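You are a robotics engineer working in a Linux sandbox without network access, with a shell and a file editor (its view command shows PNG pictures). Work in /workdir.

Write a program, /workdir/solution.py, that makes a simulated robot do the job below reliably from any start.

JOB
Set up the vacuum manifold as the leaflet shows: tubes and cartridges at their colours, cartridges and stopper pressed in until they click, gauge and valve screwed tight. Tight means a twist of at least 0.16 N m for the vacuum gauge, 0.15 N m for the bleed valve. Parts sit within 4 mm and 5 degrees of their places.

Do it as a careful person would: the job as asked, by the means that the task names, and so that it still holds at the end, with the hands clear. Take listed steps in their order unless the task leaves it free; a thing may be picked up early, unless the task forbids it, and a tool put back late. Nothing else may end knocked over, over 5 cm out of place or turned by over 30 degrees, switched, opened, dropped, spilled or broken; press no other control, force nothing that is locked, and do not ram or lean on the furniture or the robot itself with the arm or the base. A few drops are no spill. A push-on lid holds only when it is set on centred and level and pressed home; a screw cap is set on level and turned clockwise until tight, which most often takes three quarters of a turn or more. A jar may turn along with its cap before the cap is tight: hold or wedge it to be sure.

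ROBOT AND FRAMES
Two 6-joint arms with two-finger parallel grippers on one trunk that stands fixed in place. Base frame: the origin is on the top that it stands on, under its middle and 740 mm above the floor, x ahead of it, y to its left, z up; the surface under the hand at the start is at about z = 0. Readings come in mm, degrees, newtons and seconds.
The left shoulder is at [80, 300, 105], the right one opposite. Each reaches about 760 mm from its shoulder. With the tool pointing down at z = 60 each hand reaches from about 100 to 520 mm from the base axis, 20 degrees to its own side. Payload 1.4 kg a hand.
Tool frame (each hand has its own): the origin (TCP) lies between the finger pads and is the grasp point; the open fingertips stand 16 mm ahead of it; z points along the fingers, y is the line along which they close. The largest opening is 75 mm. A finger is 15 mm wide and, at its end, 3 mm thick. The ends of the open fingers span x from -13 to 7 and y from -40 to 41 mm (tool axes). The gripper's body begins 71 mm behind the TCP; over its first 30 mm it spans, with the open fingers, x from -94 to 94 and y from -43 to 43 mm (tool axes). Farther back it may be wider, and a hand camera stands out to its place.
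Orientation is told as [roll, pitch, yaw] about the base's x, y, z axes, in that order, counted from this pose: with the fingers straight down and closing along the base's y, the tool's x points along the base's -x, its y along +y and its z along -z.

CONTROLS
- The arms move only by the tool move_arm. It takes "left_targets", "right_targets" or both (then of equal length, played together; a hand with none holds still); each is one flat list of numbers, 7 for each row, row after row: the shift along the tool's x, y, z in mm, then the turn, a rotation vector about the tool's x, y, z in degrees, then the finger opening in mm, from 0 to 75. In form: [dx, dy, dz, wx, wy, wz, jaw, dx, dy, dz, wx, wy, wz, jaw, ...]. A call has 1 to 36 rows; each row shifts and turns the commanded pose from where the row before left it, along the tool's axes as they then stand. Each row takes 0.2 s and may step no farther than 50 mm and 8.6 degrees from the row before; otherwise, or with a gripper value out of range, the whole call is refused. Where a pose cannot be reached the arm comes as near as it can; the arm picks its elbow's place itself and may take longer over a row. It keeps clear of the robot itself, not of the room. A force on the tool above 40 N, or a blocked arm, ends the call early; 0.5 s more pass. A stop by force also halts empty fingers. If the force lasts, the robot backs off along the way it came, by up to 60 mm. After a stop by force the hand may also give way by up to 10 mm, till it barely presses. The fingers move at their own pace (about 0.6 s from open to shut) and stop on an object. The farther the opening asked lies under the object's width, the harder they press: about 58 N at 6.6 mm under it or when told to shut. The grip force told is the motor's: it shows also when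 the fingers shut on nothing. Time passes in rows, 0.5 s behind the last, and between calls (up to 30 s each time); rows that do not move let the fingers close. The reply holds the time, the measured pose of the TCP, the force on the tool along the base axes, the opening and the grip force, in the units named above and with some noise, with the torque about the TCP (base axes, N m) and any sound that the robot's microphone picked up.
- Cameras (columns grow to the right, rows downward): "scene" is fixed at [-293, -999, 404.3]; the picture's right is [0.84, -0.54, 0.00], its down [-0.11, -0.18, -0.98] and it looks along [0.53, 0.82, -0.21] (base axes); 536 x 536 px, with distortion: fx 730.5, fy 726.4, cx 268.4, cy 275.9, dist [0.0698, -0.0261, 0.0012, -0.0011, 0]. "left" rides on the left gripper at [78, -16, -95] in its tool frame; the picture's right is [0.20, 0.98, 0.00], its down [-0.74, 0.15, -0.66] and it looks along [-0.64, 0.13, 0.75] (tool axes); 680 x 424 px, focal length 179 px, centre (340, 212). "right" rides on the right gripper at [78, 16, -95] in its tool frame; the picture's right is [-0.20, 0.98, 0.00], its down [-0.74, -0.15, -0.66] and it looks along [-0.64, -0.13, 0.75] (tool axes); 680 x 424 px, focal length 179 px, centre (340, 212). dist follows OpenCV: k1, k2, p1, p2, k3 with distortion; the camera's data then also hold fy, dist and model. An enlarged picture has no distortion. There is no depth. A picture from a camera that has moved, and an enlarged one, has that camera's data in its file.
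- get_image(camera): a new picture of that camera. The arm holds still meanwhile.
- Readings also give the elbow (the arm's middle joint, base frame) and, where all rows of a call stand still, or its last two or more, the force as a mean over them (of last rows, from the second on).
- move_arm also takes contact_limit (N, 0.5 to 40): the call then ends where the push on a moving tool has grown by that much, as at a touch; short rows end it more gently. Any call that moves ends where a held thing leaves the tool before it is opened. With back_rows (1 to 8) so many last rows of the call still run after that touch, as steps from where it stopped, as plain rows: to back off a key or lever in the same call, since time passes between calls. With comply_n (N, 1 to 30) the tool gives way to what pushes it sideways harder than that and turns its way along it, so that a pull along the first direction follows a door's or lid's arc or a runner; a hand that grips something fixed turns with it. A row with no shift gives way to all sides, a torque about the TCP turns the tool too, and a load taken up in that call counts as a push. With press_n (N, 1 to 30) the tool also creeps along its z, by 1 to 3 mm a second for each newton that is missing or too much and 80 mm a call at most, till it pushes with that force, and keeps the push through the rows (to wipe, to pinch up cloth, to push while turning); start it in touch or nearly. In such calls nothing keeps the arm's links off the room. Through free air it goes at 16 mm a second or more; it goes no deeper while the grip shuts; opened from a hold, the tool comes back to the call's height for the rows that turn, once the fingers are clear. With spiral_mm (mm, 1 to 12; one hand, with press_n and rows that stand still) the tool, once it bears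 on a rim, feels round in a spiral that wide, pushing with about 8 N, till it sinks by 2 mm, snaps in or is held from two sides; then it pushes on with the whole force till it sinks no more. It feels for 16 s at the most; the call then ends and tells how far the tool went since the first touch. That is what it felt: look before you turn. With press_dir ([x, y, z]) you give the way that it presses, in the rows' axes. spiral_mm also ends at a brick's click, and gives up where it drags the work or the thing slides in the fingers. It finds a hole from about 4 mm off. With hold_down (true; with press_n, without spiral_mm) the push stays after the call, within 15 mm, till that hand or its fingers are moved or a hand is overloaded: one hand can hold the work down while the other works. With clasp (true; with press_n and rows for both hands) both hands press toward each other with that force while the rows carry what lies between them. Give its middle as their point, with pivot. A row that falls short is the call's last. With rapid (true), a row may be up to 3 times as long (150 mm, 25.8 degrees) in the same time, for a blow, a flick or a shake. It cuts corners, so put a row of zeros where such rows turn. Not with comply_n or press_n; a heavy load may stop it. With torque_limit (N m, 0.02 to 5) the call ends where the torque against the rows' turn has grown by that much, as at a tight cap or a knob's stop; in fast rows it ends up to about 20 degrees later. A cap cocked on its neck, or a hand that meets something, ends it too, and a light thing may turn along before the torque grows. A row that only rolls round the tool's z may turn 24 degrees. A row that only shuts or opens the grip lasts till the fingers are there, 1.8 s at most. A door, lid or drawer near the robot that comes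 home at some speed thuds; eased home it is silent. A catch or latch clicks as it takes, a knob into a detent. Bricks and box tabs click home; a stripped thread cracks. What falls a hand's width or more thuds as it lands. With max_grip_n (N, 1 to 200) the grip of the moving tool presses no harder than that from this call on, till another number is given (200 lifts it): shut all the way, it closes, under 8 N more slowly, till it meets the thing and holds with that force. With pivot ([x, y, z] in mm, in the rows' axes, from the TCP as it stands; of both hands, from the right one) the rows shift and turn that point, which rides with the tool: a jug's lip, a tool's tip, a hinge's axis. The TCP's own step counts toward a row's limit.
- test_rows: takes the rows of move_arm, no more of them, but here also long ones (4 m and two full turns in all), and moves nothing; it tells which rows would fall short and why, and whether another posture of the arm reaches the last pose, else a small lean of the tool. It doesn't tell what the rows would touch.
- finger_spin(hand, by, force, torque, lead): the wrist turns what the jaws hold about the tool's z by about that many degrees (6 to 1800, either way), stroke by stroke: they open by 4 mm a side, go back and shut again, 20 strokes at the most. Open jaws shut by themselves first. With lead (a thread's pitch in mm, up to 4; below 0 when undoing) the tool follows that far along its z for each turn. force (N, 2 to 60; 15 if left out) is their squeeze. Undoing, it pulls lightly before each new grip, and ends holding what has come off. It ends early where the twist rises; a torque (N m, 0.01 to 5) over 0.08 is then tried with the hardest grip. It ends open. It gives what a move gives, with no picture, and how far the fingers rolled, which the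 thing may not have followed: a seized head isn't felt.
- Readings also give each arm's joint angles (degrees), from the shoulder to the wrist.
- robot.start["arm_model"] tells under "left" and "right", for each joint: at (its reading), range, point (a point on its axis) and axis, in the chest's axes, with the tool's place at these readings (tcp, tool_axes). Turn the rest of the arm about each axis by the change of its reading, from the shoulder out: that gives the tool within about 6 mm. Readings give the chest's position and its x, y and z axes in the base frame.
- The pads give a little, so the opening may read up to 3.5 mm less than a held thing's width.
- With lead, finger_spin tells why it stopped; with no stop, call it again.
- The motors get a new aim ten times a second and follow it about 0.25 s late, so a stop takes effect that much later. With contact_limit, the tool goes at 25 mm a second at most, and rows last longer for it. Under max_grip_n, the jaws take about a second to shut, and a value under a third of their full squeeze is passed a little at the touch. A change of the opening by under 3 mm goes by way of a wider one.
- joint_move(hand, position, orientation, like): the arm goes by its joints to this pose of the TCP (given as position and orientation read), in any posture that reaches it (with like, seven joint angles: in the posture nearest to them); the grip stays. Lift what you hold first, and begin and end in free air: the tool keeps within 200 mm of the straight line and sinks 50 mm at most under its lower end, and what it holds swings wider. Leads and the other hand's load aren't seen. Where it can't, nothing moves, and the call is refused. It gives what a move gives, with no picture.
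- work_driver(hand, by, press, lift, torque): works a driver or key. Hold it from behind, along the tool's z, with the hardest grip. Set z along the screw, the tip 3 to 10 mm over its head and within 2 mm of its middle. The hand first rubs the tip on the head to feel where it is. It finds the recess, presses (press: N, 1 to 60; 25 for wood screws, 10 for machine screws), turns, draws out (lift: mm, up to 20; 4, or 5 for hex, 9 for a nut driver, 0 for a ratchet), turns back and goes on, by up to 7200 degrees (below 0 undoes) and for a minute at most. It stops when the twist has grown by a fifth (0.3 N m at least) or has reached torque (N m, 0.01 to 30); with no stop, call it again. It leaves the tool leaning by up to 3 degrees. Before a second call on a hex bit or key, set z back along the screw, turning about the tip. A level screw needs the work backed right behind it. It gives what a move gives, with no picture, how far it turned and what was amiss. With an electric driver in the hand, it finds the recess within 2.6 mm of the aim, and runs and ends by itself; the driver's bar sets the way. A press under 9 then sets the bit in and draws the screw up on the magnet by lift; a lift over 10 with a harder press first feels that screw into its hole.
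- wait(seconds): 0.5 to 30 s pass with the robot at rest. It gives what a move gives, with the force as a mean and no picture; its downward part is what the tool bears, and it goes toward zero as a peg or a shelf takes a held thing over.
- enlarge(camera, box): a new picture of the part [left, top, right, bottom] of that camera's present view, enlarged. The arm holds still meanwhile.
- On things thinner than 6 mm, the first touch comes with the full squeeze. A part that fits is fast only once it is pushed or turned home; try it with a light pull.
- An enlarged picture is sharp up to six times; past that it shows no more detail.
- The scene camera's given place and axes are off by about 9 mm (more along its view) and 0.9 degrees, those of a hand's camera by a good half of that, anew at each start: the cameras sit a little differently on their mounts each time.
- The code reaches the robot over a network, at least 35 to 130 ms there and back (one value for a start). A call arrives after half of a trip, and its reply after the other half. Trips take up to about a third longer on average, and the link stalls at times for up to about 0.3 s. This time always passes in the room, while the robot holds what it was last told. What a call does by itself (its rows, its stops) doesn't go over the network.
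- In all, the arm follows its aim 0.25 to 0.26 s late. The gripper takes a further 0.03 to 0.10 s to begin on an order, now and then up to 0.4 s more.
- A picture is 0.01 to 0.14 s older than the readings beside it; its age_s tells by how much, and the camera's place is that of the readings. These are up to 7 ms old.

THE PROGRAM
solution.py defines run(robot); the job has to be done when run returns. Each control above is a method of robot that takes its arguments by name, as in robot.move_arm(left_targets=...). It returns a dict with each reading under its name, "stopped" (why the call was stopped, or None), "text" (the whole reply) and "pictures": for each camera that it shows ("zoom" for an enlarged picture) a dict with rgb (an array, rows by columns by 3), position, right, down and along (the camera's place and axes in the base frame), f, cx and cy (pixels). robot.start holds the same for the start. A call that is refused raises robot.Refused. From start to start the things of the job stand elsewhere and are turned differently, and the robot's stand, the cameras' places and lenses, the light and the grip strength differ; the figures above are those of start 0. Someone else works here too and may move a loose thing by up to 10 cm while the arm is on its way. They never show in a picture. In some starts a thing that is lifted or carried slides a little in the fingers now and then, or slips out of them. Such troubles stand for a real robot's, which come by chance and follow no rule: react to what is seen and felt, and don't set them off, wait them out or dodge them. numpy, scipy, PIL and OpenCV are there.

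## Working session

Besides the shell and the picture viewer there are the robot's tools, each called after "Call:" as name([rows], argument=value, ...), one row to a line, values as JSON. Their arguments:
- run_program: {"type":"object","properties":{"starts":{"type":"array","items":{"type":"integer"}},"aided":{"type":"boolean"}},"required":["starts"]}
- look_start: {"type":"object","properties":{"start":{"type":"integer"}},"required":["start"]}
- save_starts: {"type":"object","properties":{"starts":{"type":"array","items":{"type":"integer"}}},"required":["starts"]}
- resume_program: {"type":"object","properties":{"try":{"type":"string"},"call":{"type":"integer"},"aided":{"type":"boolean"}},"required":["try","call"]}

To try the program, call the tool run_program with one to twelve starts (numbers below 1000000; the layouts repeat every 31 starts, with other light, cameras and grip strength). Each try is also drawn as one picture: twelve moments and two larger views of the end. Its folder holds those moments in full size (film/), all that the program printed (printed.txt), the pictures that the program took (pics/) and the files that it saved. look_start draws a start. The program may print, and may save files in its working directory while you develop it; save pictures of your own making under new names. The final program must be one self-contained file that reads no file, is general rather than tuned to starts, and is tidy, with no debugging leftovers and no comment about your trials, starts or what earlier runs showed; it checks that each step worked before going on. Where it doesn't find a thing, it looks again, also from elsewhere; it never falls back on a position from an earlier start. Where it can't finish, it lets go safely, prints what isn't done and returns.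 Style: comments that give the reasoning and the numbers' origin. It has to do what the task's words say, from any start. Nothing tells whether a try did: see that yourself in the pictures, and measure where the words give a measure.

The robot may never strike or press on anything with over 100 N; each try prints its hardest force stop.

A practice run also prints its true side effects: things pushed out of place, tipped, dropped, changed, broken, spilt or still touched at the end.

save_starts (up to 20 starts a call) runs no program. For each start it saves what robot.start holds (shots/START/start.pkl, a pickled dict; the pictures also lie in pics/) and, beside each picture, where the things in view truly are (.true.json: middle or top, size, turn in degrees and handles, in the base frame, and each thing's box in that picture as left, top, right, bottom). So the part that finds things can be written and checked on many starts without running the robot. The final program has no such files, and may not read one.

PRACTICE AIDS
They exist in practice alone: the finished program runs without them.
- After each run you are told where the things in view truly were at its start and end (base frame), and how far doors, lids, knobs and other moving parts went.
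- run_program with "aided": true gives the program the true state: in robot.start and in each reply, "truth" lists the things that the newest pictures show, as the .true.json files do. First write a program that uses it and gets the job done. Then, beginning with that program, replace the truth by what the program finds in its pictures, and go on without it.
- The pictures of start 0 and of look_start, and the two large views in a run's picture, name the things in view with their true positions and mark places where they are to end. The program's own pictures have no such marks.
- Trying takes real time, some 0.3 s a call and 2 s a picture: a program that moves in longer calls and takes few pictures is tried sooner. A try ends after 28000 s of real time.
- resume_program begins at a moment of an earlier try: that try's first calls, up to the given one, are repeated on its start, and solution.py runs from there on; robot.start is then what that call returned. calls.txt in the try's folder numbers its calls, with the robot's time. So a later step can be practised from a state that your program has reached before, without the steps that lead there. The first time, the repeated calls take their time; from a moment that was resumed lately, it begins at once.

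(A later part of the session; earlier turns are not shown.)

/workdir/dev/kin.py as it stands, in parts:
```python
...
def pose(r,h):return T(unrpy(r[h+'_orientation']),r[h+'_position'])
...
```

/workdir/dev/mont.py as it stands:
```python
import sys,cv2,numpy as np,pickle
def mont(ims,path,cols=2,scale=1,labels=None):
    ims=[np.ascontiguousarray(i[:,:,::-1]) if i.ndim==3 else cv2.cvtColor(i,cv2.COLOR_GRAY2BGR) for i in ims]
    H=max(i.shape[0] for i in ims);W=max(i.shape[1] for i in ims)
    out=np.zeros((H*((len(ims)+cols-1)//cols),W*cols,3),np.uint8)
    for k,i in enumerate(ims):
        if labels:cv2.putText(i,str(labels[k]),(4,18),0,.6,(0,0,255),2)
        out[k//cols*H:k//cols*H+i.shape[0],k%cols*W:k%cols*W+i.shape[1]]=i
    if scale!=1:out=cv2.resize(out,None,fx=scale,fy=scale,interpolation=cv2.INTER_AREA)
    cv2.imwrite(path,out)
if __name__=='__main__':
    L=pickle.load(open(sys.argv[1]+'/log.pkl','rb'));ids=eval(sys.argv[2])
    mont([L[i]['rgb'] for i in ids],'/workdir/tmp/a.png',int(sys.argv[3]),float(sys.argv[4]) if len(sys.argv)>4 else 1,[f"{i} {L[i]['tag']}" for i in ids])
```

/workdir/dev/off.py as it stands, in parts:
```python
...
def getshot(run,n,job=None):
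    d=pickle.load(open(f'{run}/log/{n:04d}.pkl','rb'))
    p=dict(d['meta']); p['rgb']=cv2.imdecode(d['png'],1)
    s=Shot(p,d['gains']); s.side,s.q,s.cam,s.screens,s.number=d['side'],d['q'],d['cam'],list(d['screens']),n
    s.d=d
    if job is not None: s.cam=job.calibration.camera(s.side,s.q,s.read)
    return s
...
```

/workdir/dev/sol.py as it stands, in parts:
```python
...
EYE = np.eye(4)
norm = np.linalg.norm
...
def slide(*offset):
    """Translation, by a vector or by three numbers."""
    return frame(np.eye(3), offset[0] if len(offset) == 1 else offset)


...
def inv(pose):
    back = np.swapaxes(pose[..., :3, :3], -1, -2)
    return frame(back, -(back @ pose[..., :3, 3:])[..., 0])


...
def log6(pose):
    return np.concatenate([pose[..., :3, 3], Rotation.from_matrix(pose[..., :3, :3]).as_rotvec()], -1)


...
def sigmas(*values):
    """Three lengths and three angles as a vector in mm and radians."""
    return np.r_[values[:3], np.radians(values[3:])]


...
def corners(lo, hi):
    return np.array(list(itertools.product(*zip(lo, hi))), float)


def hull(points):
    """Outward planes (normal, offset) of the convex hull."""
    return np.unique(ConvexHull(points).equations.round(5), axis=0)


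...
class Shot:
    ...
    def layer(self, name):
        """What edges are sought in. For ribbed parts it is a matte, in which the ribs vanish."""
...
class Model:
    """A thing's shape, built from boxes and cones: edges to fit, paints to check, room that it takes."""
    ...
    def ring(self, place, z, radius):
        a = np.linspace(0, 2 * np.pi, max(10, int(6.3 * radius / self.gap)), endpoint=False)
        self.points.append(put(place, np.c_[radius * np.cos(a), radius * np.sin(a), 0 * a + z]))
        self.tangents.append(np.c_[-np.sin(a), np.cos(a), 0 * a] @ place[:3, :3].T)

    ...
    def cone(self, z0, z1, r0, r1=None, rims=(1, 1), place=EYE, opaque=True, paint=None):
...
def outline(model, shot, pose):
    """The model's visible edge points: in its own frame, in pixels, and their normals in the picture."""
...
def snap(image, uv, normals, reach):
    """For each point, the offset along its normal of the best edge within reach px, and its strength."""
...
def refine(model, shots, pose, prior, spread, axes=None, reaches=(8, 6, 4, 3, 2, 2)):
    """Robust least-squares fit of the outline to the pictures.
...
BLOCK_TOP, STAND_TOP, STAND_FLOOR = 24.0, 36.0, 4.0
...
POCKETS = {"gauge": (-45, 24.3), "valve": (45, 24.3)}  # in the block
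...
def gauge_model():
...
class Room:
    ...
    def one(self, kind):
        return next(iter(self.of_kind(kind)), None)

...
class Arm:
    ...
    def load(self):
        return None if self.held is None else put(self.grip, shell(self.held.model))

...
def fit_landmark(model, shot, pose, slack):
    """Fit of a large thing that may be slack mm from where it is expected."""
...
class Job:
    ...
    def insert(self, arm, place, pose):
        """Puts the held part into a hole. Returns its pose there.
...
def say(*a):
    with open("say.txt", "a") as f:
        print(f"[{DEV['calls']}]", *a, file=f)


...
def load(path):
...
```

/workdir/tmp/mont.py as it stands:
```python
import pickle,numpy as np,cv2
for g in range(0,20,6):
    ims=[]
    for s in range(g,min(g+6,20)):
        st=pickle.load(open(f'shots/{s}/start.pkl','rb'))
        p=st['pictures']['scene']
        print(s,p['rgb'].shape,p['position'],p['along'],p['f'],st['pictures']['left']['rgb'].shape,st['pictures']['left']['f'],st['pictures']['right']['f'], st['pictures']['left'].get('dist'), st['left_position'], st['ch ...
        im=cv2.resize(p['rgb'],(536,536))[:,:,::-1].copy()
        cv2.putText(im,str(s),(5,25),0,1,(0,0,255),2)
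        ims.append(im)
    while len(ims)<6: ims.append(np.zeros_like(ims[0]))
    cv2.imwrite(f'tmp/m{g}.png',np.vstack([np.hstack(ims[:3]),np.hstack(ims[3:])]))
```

```bash
cd /workdir && sed -n '/^class Model/,$p' src/b_vision.py
```

```text
class Model:
    """A thing's shape, built from boxes and cones: edges to fit, paints to check, room that it takes."""

    def __init__(self, gap, layer="rgb", faint=2.0):
        self.gap, self.layer, self.faint = gap, layer, faint
        self.small = (0.0, 0.0)  # blur and ribs make it look smaller than it is: by what share, and the spread of that
        self.points, self.tangents, self.cones, self.bowls = [], [], [], []
        self.pieces, self.solids = [], []  # corners of each convex piece; planes of the opaque ones
        self.contour = [] if layer == "rgb" else self.solids  # solids of which only the outer contour shows
        self.bulk = []  # (frame, half sizes, corner radius) of each piece, for clearances
        self.paints = []  # (points, their normals, paint, weight)

    def line(self, a, b, trim=0.8):
        a, b = vec(*a), vec(*b)
        length = norm(b - a)
        trim = min(trim, length / 4)
        steps = np.linspace(trim, length - trim, max(2, int(length / self.gap)))
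        self.points.append(a + steps[:, None] * unit(b - a))
        self.tangents.append(np.tile(unit(b - a), (len(steps), 1)))

    def rectangle(self, x, y, z, length, width, trim=2.0):
        ends = [(x + a * length / 2, y + b * width / 2, z) for a, b in ((-1, -1), (1, -1), (1, 1), (-1, 1))]
        for a, b in zip(ends, ends[1:] + ends[:1]):
            self.line(a, b, trim)

    def ring(self, place, z, radius):
        a = np.linspace(0, 2 * np.pi, max(10, int(6.3 * radius / self.gap)), endpoint=False)
        self.points.append(put(place, np.c_[radius * np.cos(a), radius * np.sin(a), 0 * a + z]))
        self.tangents.append(np.c_[-np.sin(a), np.cos(a), 0 * a] @ place[:3, :3].T)

    def piece(self, points, opaque):
        self.pieces.append(points)
        if opaque:
            self.solids.append(hull(points))

    def box(self, lo, hi, edges=True, opaque=True):
        lo, hi, ends = vec(*lo), vec(*hi), corners(lo, hi)
        self.piece(ends, opaque)
        self.bulk.append((slide((lo + hi) / 2), (hi - lo) / 2, 0.0))
        for i, k in itertools.product(range(8), (1, 2, 4)):
            if edges and not i & k and norm(ends[i] - ends[i | k]) > 5:
                self.line(ends[i], ends[i | k], 2)

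    def cone(self, z0, z1, r0, r1=None, rims=(1, 1), place=EYE, opaque=True, paint=None):
        r1 = r0 if r1 is None else r1
        self.cones.append((place, z0, z1, r0, r1))
        a = np.arange(12) * np.pi / 6
        self.piece(put(place, np.vstack([np.c_[r * np.cos(a), r * np.sin(a), 0 * a + z]
                                         for r, z in ((r0, z0), (r1, z1))])), opaque)
        radius = max(r0, r1)
        self.bulk.append((place @ slide(0, 0, (z0 + z1) / 2), vec(radius, radius, (z1 - z0) / 2), radius))
        for drawn, z, r in zip(rims, (z0, z1), (r0, r1)):
            if drawn:
                self.ring(place, z, r)
        if paint:
            normals = np.repeat(np.c_[np.cos(a), np.sin(a), 0 * a], 3, 0)
            spots = normals * r0 * 0.9 + np.outer(np.tile(np.linspace(z0, z1, 5)[1:-1], 12), Z)
            self.paints.append((put(place, spots), normals @ place[:3, :3].T, paint, 1 if paint == "white" else 3))

    def spots(self, points, normal, paint, weight):
        self.paints.append((np.array(points, float), np.tile(vec(*normal), (len(points), 1)), paint, weight))

    def edges(self, eye):
        """The edge points seen from the eye and their directions, with the cones' silhouettes."""
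        points, tangents = list(self.points), list(self.tangents)
        for place, z0, z1, r0, r1 in self.cones:
            e, slope = put(inv(place), eye), (r1 - r0) / (z1 - z0)
            cosine = (r0 + slope * (e[2] - z0)) / math.hypot(e[0], e[1])
            if abs(cosine) < 1:
                count = max(2, int((z1 - z0) / self.gap))
                z = z0 + (z1 - z0) * (np.arange(count) + 0.5) / count
                for a in math.atan2(e[1], e[0]) + vec(1, -1) * math.acos(cosine):
                    out = vec(math.cos(a), math.sin(a), 0)
                    points.append(put(place, np.outer(r0 + slope * (z - z0), out) + np.outer(z, Z)))
                    tangents.append(np.tile(place[:3, :3] @ unit(slope * out + Z), (count, 1)))
        for centre, radius in self.bowls:  # lower halves of balls
            ray, a = unit(eye - centre), np.linspace(0, 2 * np.pi, int(8 * radius / self.gap))[:, None]
            out = np.cos(a) * unit(np.cross(ray, Z)) + np.sin(a) * unit(np.cross(ray, np.cross(ray, Z)))
            points.append((centre + radius * out)[out[:, 2] < 0])
            tangents.append(np.cross(ray, out)[out[:, 2] < 0])
        points, tangents = np.vstack(points), np.vstack(tangents)
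        seen = ~hidden(2 * points - eye, eye, self.contour) if self.contour else ~hidden(points, eye, self.solids)
        return points[seen], tangents[seen]


def outline(model, shot, pose):
    """The model's visible edge points: in its own frame, in pixels, and their normals in the picture."""
    local = inv(shot.cam) @ pose
    points, tangents = model.edges(inv(local)[:3, 3])
    ahead = put(local, points)
    uv = shot.pixels(ahead)
    along = shot.pixels(ahead + 0.1 * tangents @ local[:3, :3].T) - uv
    keep = (ahead[:, 2] > 20) & shot.inside(uv, 3) & (norm(along, axis=1) * ahead[:, 2] > 0.02 * shot.f)
    keep[keep] = ~hidden(ahead[keep], np.zeros(3), shot.screens, -1.0)
    along = unit(along[keep])
    return points[keep], uv[keep], np.c_[along[:, 1], -along[:, 0]]


def snap(image, uv, normals, reach):
    """For each point, the offset along its normal of the best edge within reach px, and its strength."""
    step = 0.5 if reach < 5 else 1.0
    offsets, across = np.arange(-reach - 2, reach + 2.01, step), np.c_[-normals[:, 1], normals[:, 0]]
    profile = 0
    for side in (-1.5, 0, 1.5):
        at = ((uv + side * across)[:, None] + offsets[:, None] * normals[:, None]).astype("f")
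        profile = profile + cv2.remap(image, at[..., 0], at[..., 1], cv2.INTER_LINEAR,
                                      borderMode=cv2.BORDER_REPLICATE) / 3
    k = int(1 / step)
    slope, offsets = norm(profile[:, 2 * k:] - profile[:, :-2 * k], axis=2) / 3.46, offsets[k:-k]
    peak = (slope[:, 1:-1] >= slope[:, 2:]) & (slope[:, 1:-1] > slope[:, :-2])
    score = np.where(peak, np.sqrt(slope[:, 1:-1]) * np.exp(-(offsets[1:-1] / reach) ** 2), 0)
    best, rows = score.argmax(1) + 1, np.arange(len(uv))
    a, b, c = slope[rows, best - 1], slope[rows, best], slope[rows, best + 1]
    fine = np.clip(0.5 * (a - c) / np.minimum(a - 2 * b + c, -1e-6), -0.5, 0.5)
    return offsets[best] + step * fine, np.where(score.max(1) > 0, b, 0)


def shifted(model, shot, pose, reach, step=2):
    """(score, pose) after the shift across the picture, within reach px, that best meets the edges."""
    points, uv, normals = outline(model, shot, pose)
    if len(points) < 10:
        return 0.0, pose
    k = int(reach / step) + 1
    maps = np.pad(shot.edge_maps(model.layer, step), ((0, 0), (k + 1, k + 1), (k + 1, k + 1)))
    directions = np.rint(np.arctan2(normals[:, 1], normals[:, 0]) * 8 / np.pi).astype(int) % 8
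    total = np.zeros((2 * k + 1, 2 * k + 1), "f")
    for d, (u, v) in zip(directions, np.rint((uv + 0.5) / step - 0.5).astype(int) + 1):
        total += maps[d, v:v + 2 * k + 1, u:u + 2 * k + 1]
    v, u = np.unravel_index(total.argmax(), total.shape)
    depth = np.median(put(inv(shot.cam) @ pose, points)[:, 2])
    return total.max() / len(points), slide(shot.cam[:3, :3] @ vec(u - k, v - k, 0) * step * depth / shot.f) @ pose


class Fit:
    """A fitted pose, the share of its edge points that meet an edge, their number, and its information."""

    def __init__(self, pose, good=0.0, count=0, information=None):
        self.pose, self.good, self.count, self.information = pose, good, count, information


def refine(model, shots, pose, prior, spread, axes=None, reaches=(8, 6, 4, 3, 2, 2)):
    """Robust least-squares fit of the outline to the pictures.

    The pose is drawn toward prior, with the given spread along and about the frame axes.
    """
    carry = adjoint(inv(prior) @ (prior if axes is None else axes)) * spread
    # What looks smaller seems to be farther away; that share of the fit is taken back at the end.
    ray, (small, unsure) = np.r_[-put(inv(prior), shots[0].cam[:3, 3]), 0, 0, 0], model.small
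    ray[2] += getattr(model, "length", 0) / 2
    stiffness = np.linalg.inv(carry @ carry.T + unsure ** 2 * np.outer(ray, ray))
    prior, pose = prior @ exp6(small * ray), pose @ exp6(small * ray)
    for reach in reaches:
        rows, gaps, strengths = [], [], []
        for shot in shots:
            points, uv, normals = outline(model, shot, pose)
            if len(points):
                gap, strength = snap(shot.layer(model.layer), uv, normals, reach)
                local = inv(shot.cam) @ pose
                p = put(local, points)
                pull = (np.c_[normals, -(normals * p[:, :2]).sum(1) / p[:, 2]] * shot.f / p[:, 2:]) @ local[:3, :3]
                rows.append(np.c_[pull, np.cross(points, pull)])
                gaps.append(gap)
                strengths.append(strength)
        if sum(map(len, gaps)) < 10:
            return Fit(pose)
        rows, gaps, strengths = np.vstack(rows), np.concatenate(gaps), np.concatenate(strengths)
        trust = strengths ** 2 / (strengths ** 2 + 4 * model.faint ** 2) / max(1, 0.15 * reach ** 2)
        x, away = np.zeros(6), log6(inv(prior) @ pose)
        for scale in reach * vec(1, 0.6, 0.35, 0.25):
            weighted = rows.T * trust / (1 + ((gaps - rows @ x) / scale) ** 2) ** 2
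            information = weighted @ rows + stiffness
            x = np.linalg.solve(information, weighted @ gaps - stiffness @ away)
        pose = pose @ exp6(x)
    tolerance = np.maximum(1, (0.3 if model.layer == "rgb" else 0.6) * norm(rows[:, :3], axis=1))  # px
    met = (abs(gaps - rows @ x) < tolerance) & (strengths > model.faint)
    small += unsure ** 2 * ray @ stiffness @ log6(inv(prior) @ pose)
    return Fit(pose @ exp6(-small * ray), met.mean(), len(met), information)


def paint_score(model, shot, poses):
    """For each pose, how well the spots of the model that face the camera show their paints (0..1)."""
    total = weights = 0
    for points, normals, paint, weight in model.paints:
        world = put(poses, points)
        facing = (unit(shot.cam[:3, 3] - world) * (put(poses, points + normals) - world)).sum(-1)
        seen = shot.sees(world.reshape(-1, 3)).reshape(world.shape[:-1]) & ((facing > 0.2) | ~normals.any(1))
        total = total + weight * (shot.sample(shot.mask(paint), shot.project(world)) & seen).sum(-1) / np.maximum(
            seen.sum(-1), 3)
        weights = weights + weight * np.minimum(seen.sum(-1) / 3, 1)
    return total / np.maximum(weights, 1.5)
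```

```bash
cd /workdir && cat >> dev/off.py <<'EOF'
def crop(shot,model,pose,size=(450,450),pad=25,color=True):
    pts,uv,nm=outline(model,shot,pose)
    c=(uv.min(0)+uv.max(0))/2; h=max(np.ptp(uv,axis=0)/np.array(size))*(1+pad/100)
    M=np.array([[1/h,0,size[0]/2-c[0]/h],[0,1/h,size[1]/2-c[1]/h]])
    im=cv2.warpAffine(np.ascontiguousarray(shot.rgb[...,::-1]),M,size,flags=cv2.INTER_CUBIC)
    e,g=snap(shot.layer(model.layer),uv,nm,2)
    for p,a,b in zip(uv@M[:,:2].T+M[:,2],e,g):
        cv2.circle(im,tuple((p*16).round().astype(int).tolist()),12,(0,255,0) if abs(a)<1 and b>model.faint else (0,0,255),-1,cv2.LINE_AA,4)
    cv2.putText(im,str(shot.number),(4,18),0,.6,(0,255,255),2)
    return im
def sheet(ims,cols=3,path='/tmp/w/m.png'):
    while len(ims)%cols: ims.append(ims[0]*0)
    cv2.imwrite(path,np.vstack([np.hstack(ims[i:i+cols]) for i in range(0,len(ims),cols)]))
EOF
cat > /tmp/w/g1.py <<'EOF'
import sys; sys.path.insert(0,'/workdir/dev')
from off import *
R='/workdir/runs/027_start6'
job=load(R+'/found.pkl')[0]; blk=job.room.one('block'); m=gauge_model()
ims=[]
for n in (179,182,206):
    s=getshot(R,n); b=getshot(R,n-1)
    f=fit_landmark(blk.model,b,blk.pose,6); pose=f.pose@slide(*POCKETS['gauge'],BLOCK_TOP-10)
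    print(n,f.good,pose[:3,3],norm(s.cam[:3,3]-pose[:3,3]))
    ims.append(crop(s,m,s.cam@inv(b.cam)@pose))
sheet(ims)
EOF
python3 /tmp/w/g1.py
```

```text
179 0.8387096774193549 [ 286.9 -123.6   14.6] 179.13947462871073
182 0.8545454545454545 [ 287.2 -122.7   15. ] 270.75451332247934
206 0.8788659793814433 [ 288.2 -122.6   14.6] 180.84556719516314
```

View /tmp/w/m.png

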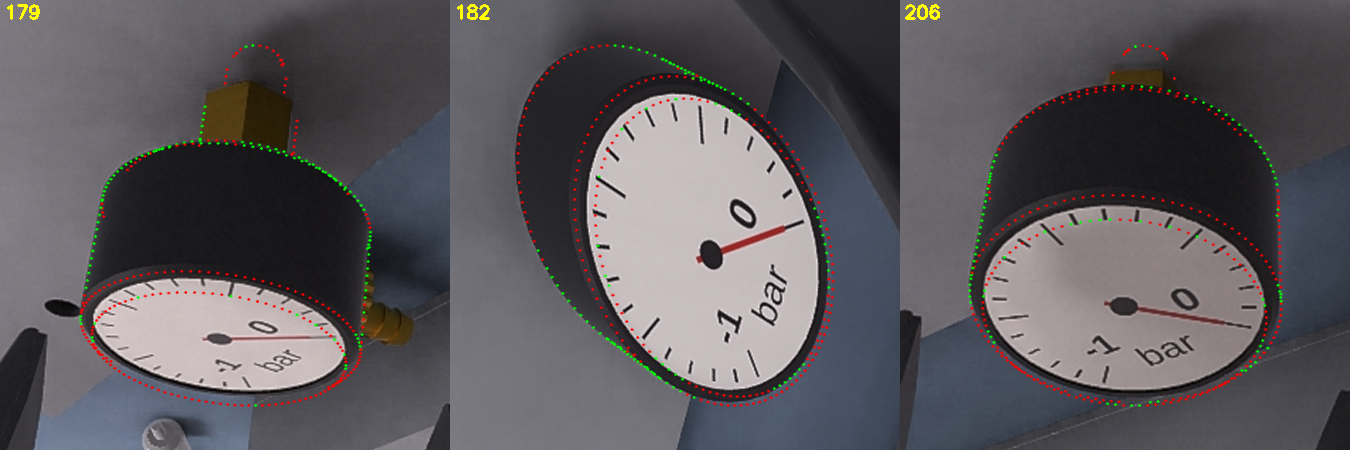

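```bash
cd /workdir && python3 - <<'EOF'
import json,glob
seen={}
for f in sorted(glob.glob('/workdir/shots/*/**/*.true.json',recursive=True)+glob.glob('/workdir/runs/*/pics/*.true.json')):
    d=json.load(open(f))
    L=d if isinstance(d,list) else d.get('things',d)
    for x in L:
        if any(k in x['name'] for k in ('gauge','valve','stopper','red c','stopcock','chamber')):
            seen.setdefault(x['name'],{}).setdefault((tuple(x['size']),x.get('tilt'),x['centre'][2],tuple(x.get('foot_top_z',[]))),f.split('/')[3])
for k,v in seen.items(): print(k,list(v.items())[:5])
EOF
```

```text
red collection tube [(((16.0, 16.0, 100.0), 0, 54.0, (4.0, 104.0)), '0')]
stopcock [(((13.0, 22.0, 49.0), 90, 6.0, (-2.0, 15.0)), '0')]
red cartridge [(((21.0, 21.0, 76.0), 0, 42.0, (4.0, 80.0)), '0'), (((21.0, 21.0, 76.0), 88, 9.0, (-3.0, 21.0)), '14'), (((21.0, 21.0, 76.0), 91, 31.0, (20.0, 43.0)), '8')]
```

```bash
cd /workdir && cat > /tmp/w/g2.py <<'EOF'
import sys; sys.path.insert(0,'/workdir/dev')
from off import *
from scipy.optimize import minimize
import re
def gm(p):
    lo,hi,dz,dr,ch,ch2=p
    m=Model(1.2)
    m.cone(10,lo,7.0,rims=(0,0))
    m.cone(lo,lo+ch2,21-ch2,21,rims=(1,1)); m.cone(lo+ch2,hi-ch,21,rims=(0,1)); m.cone(hi-ch,hi,21,21-ch,rims=(0,1))
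    m.solids=m.solids[:3]; m.contour=m.solids
    return m
def dial(p):
    m=Model(1.2); m.ring(EYE,p[2],p[3]); m.solids=[hull(corners((0,0,-100),(1,1,-99)))]; return m
data=[]
for run in ('027_start6','027_start10','027_start18','027_start16','027_start4'):
    R='/workdir/runs/'+run; job=load(R+'/found.pkl')[0]; blk=job.room.one('block')
    for l in open(R+'/say.txt'):
        mm=re.search(r'fit (\d+) gauge g\S+ n\d+ \S+ \[(.*)\]',l)
        if mm and 10<float(mm[2].split()[2])<17 and len([d for d in data if d[0]==run])<3:
            n=int(mm[1]); s=getshot(R,n); b=getshot(R,n-1); f=fit_landmark(blk.model,b,blk.pose,6)
            if f.good>.8: data.append((run,s,s.cam@inv(b.cam)@f.pose@slide(*POCKETS['gauge'],BLOCK_TOP-10)))
print(len(data))
def model(p):
    lo,hi,dz,dr,ch,ch2=p
    m=Model(1.2)
    m.cone(lo,lo+ch2,21-ch2,21,rims=(1,1)); m.cone(lo+ch2,hi-ch,21,rims=(0,0)); m.cone(hi-ch,hi,21,21-ch,rims=(0,0))
    m.ring(EYE,dz,dr); m.solids=m.solids[:2]; m.solids=[hull(np.vstack(m.pieces[:2])*(.98,.98,1)*(1,1,.97))]
    return m
def cost(p,show=False):
    m=model(p); tot=0; offs=[]
    for _,s,pose in data:
        f=refine(m,[s],pose,pose,sigmas(1,1,.7,.7,.7,1),reaches=(6,4,3,2))
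        _,uv,nm=outline(m,s,f.pose); e,g=snap(s.layer('rgb'),uv,nm,3)
        tot+=np.mean(np.where(g>2,np.minimum(abs(e),2),1))+.02*norm(log6(inv(pose)@f.pose)[:3])**2
        offs.append((inv(pose)@f.pose)[:3,3])
    if show: print(np.array(offs).round(1).tolist())
    return tot/len(data)
p=np.array([30,53,52.6,19.2,1,1.5])
for step in (.6,.3,.15):
    for _ in range(2):
        for k in range(6):
            c=[cost(p+d*step*np.eye(6)[k]) for d in (-1,0,1)]; p=p+(np.argmin(c)-1)*step*np.eye(6)[k]
    print(p.round(2).tolist(),cost(p))
cost(p,True)
m=model(p)
sheet([crop(s,m,refine(m,[s],pose,pose,sigmas(1,1,.7,.7,.7,1)).pose) for _,s,pose in data[:3]])
EOF
time python3 /tmp/w/g2.py
```

```text
12
[30.6, 52.4, 52.0, 19.2, 1.0, 1.5] 0.49934360997063093
[30.3, 52.4, 52.0, 18.9, 1.0, 2.1] 0.3979145265988391
[30.15, 52.4, 52.0, 18.9, 1.0, 2.1] 0.3713652847915441
[[-0.2, -0.3, -0.5], [0.0, -0.1, -1.0], [0.1, -0.2, -0.8], [0.1, -0.2, -0.6], [-0.3, 0.2, -0.9], [-0.2, 0.2, -1.1], [0.1, -0.2, -0.7], [0.0, -0.2, -0.6], [0.1, -0.1, -0.6], [-0.1, -0.1, -0.8], [0.3, -0.2, -0.8], [-0.1, -0.0, -1.0]]
real	0m13.867s
user	0m13.144s
sys	0m0.304s
```

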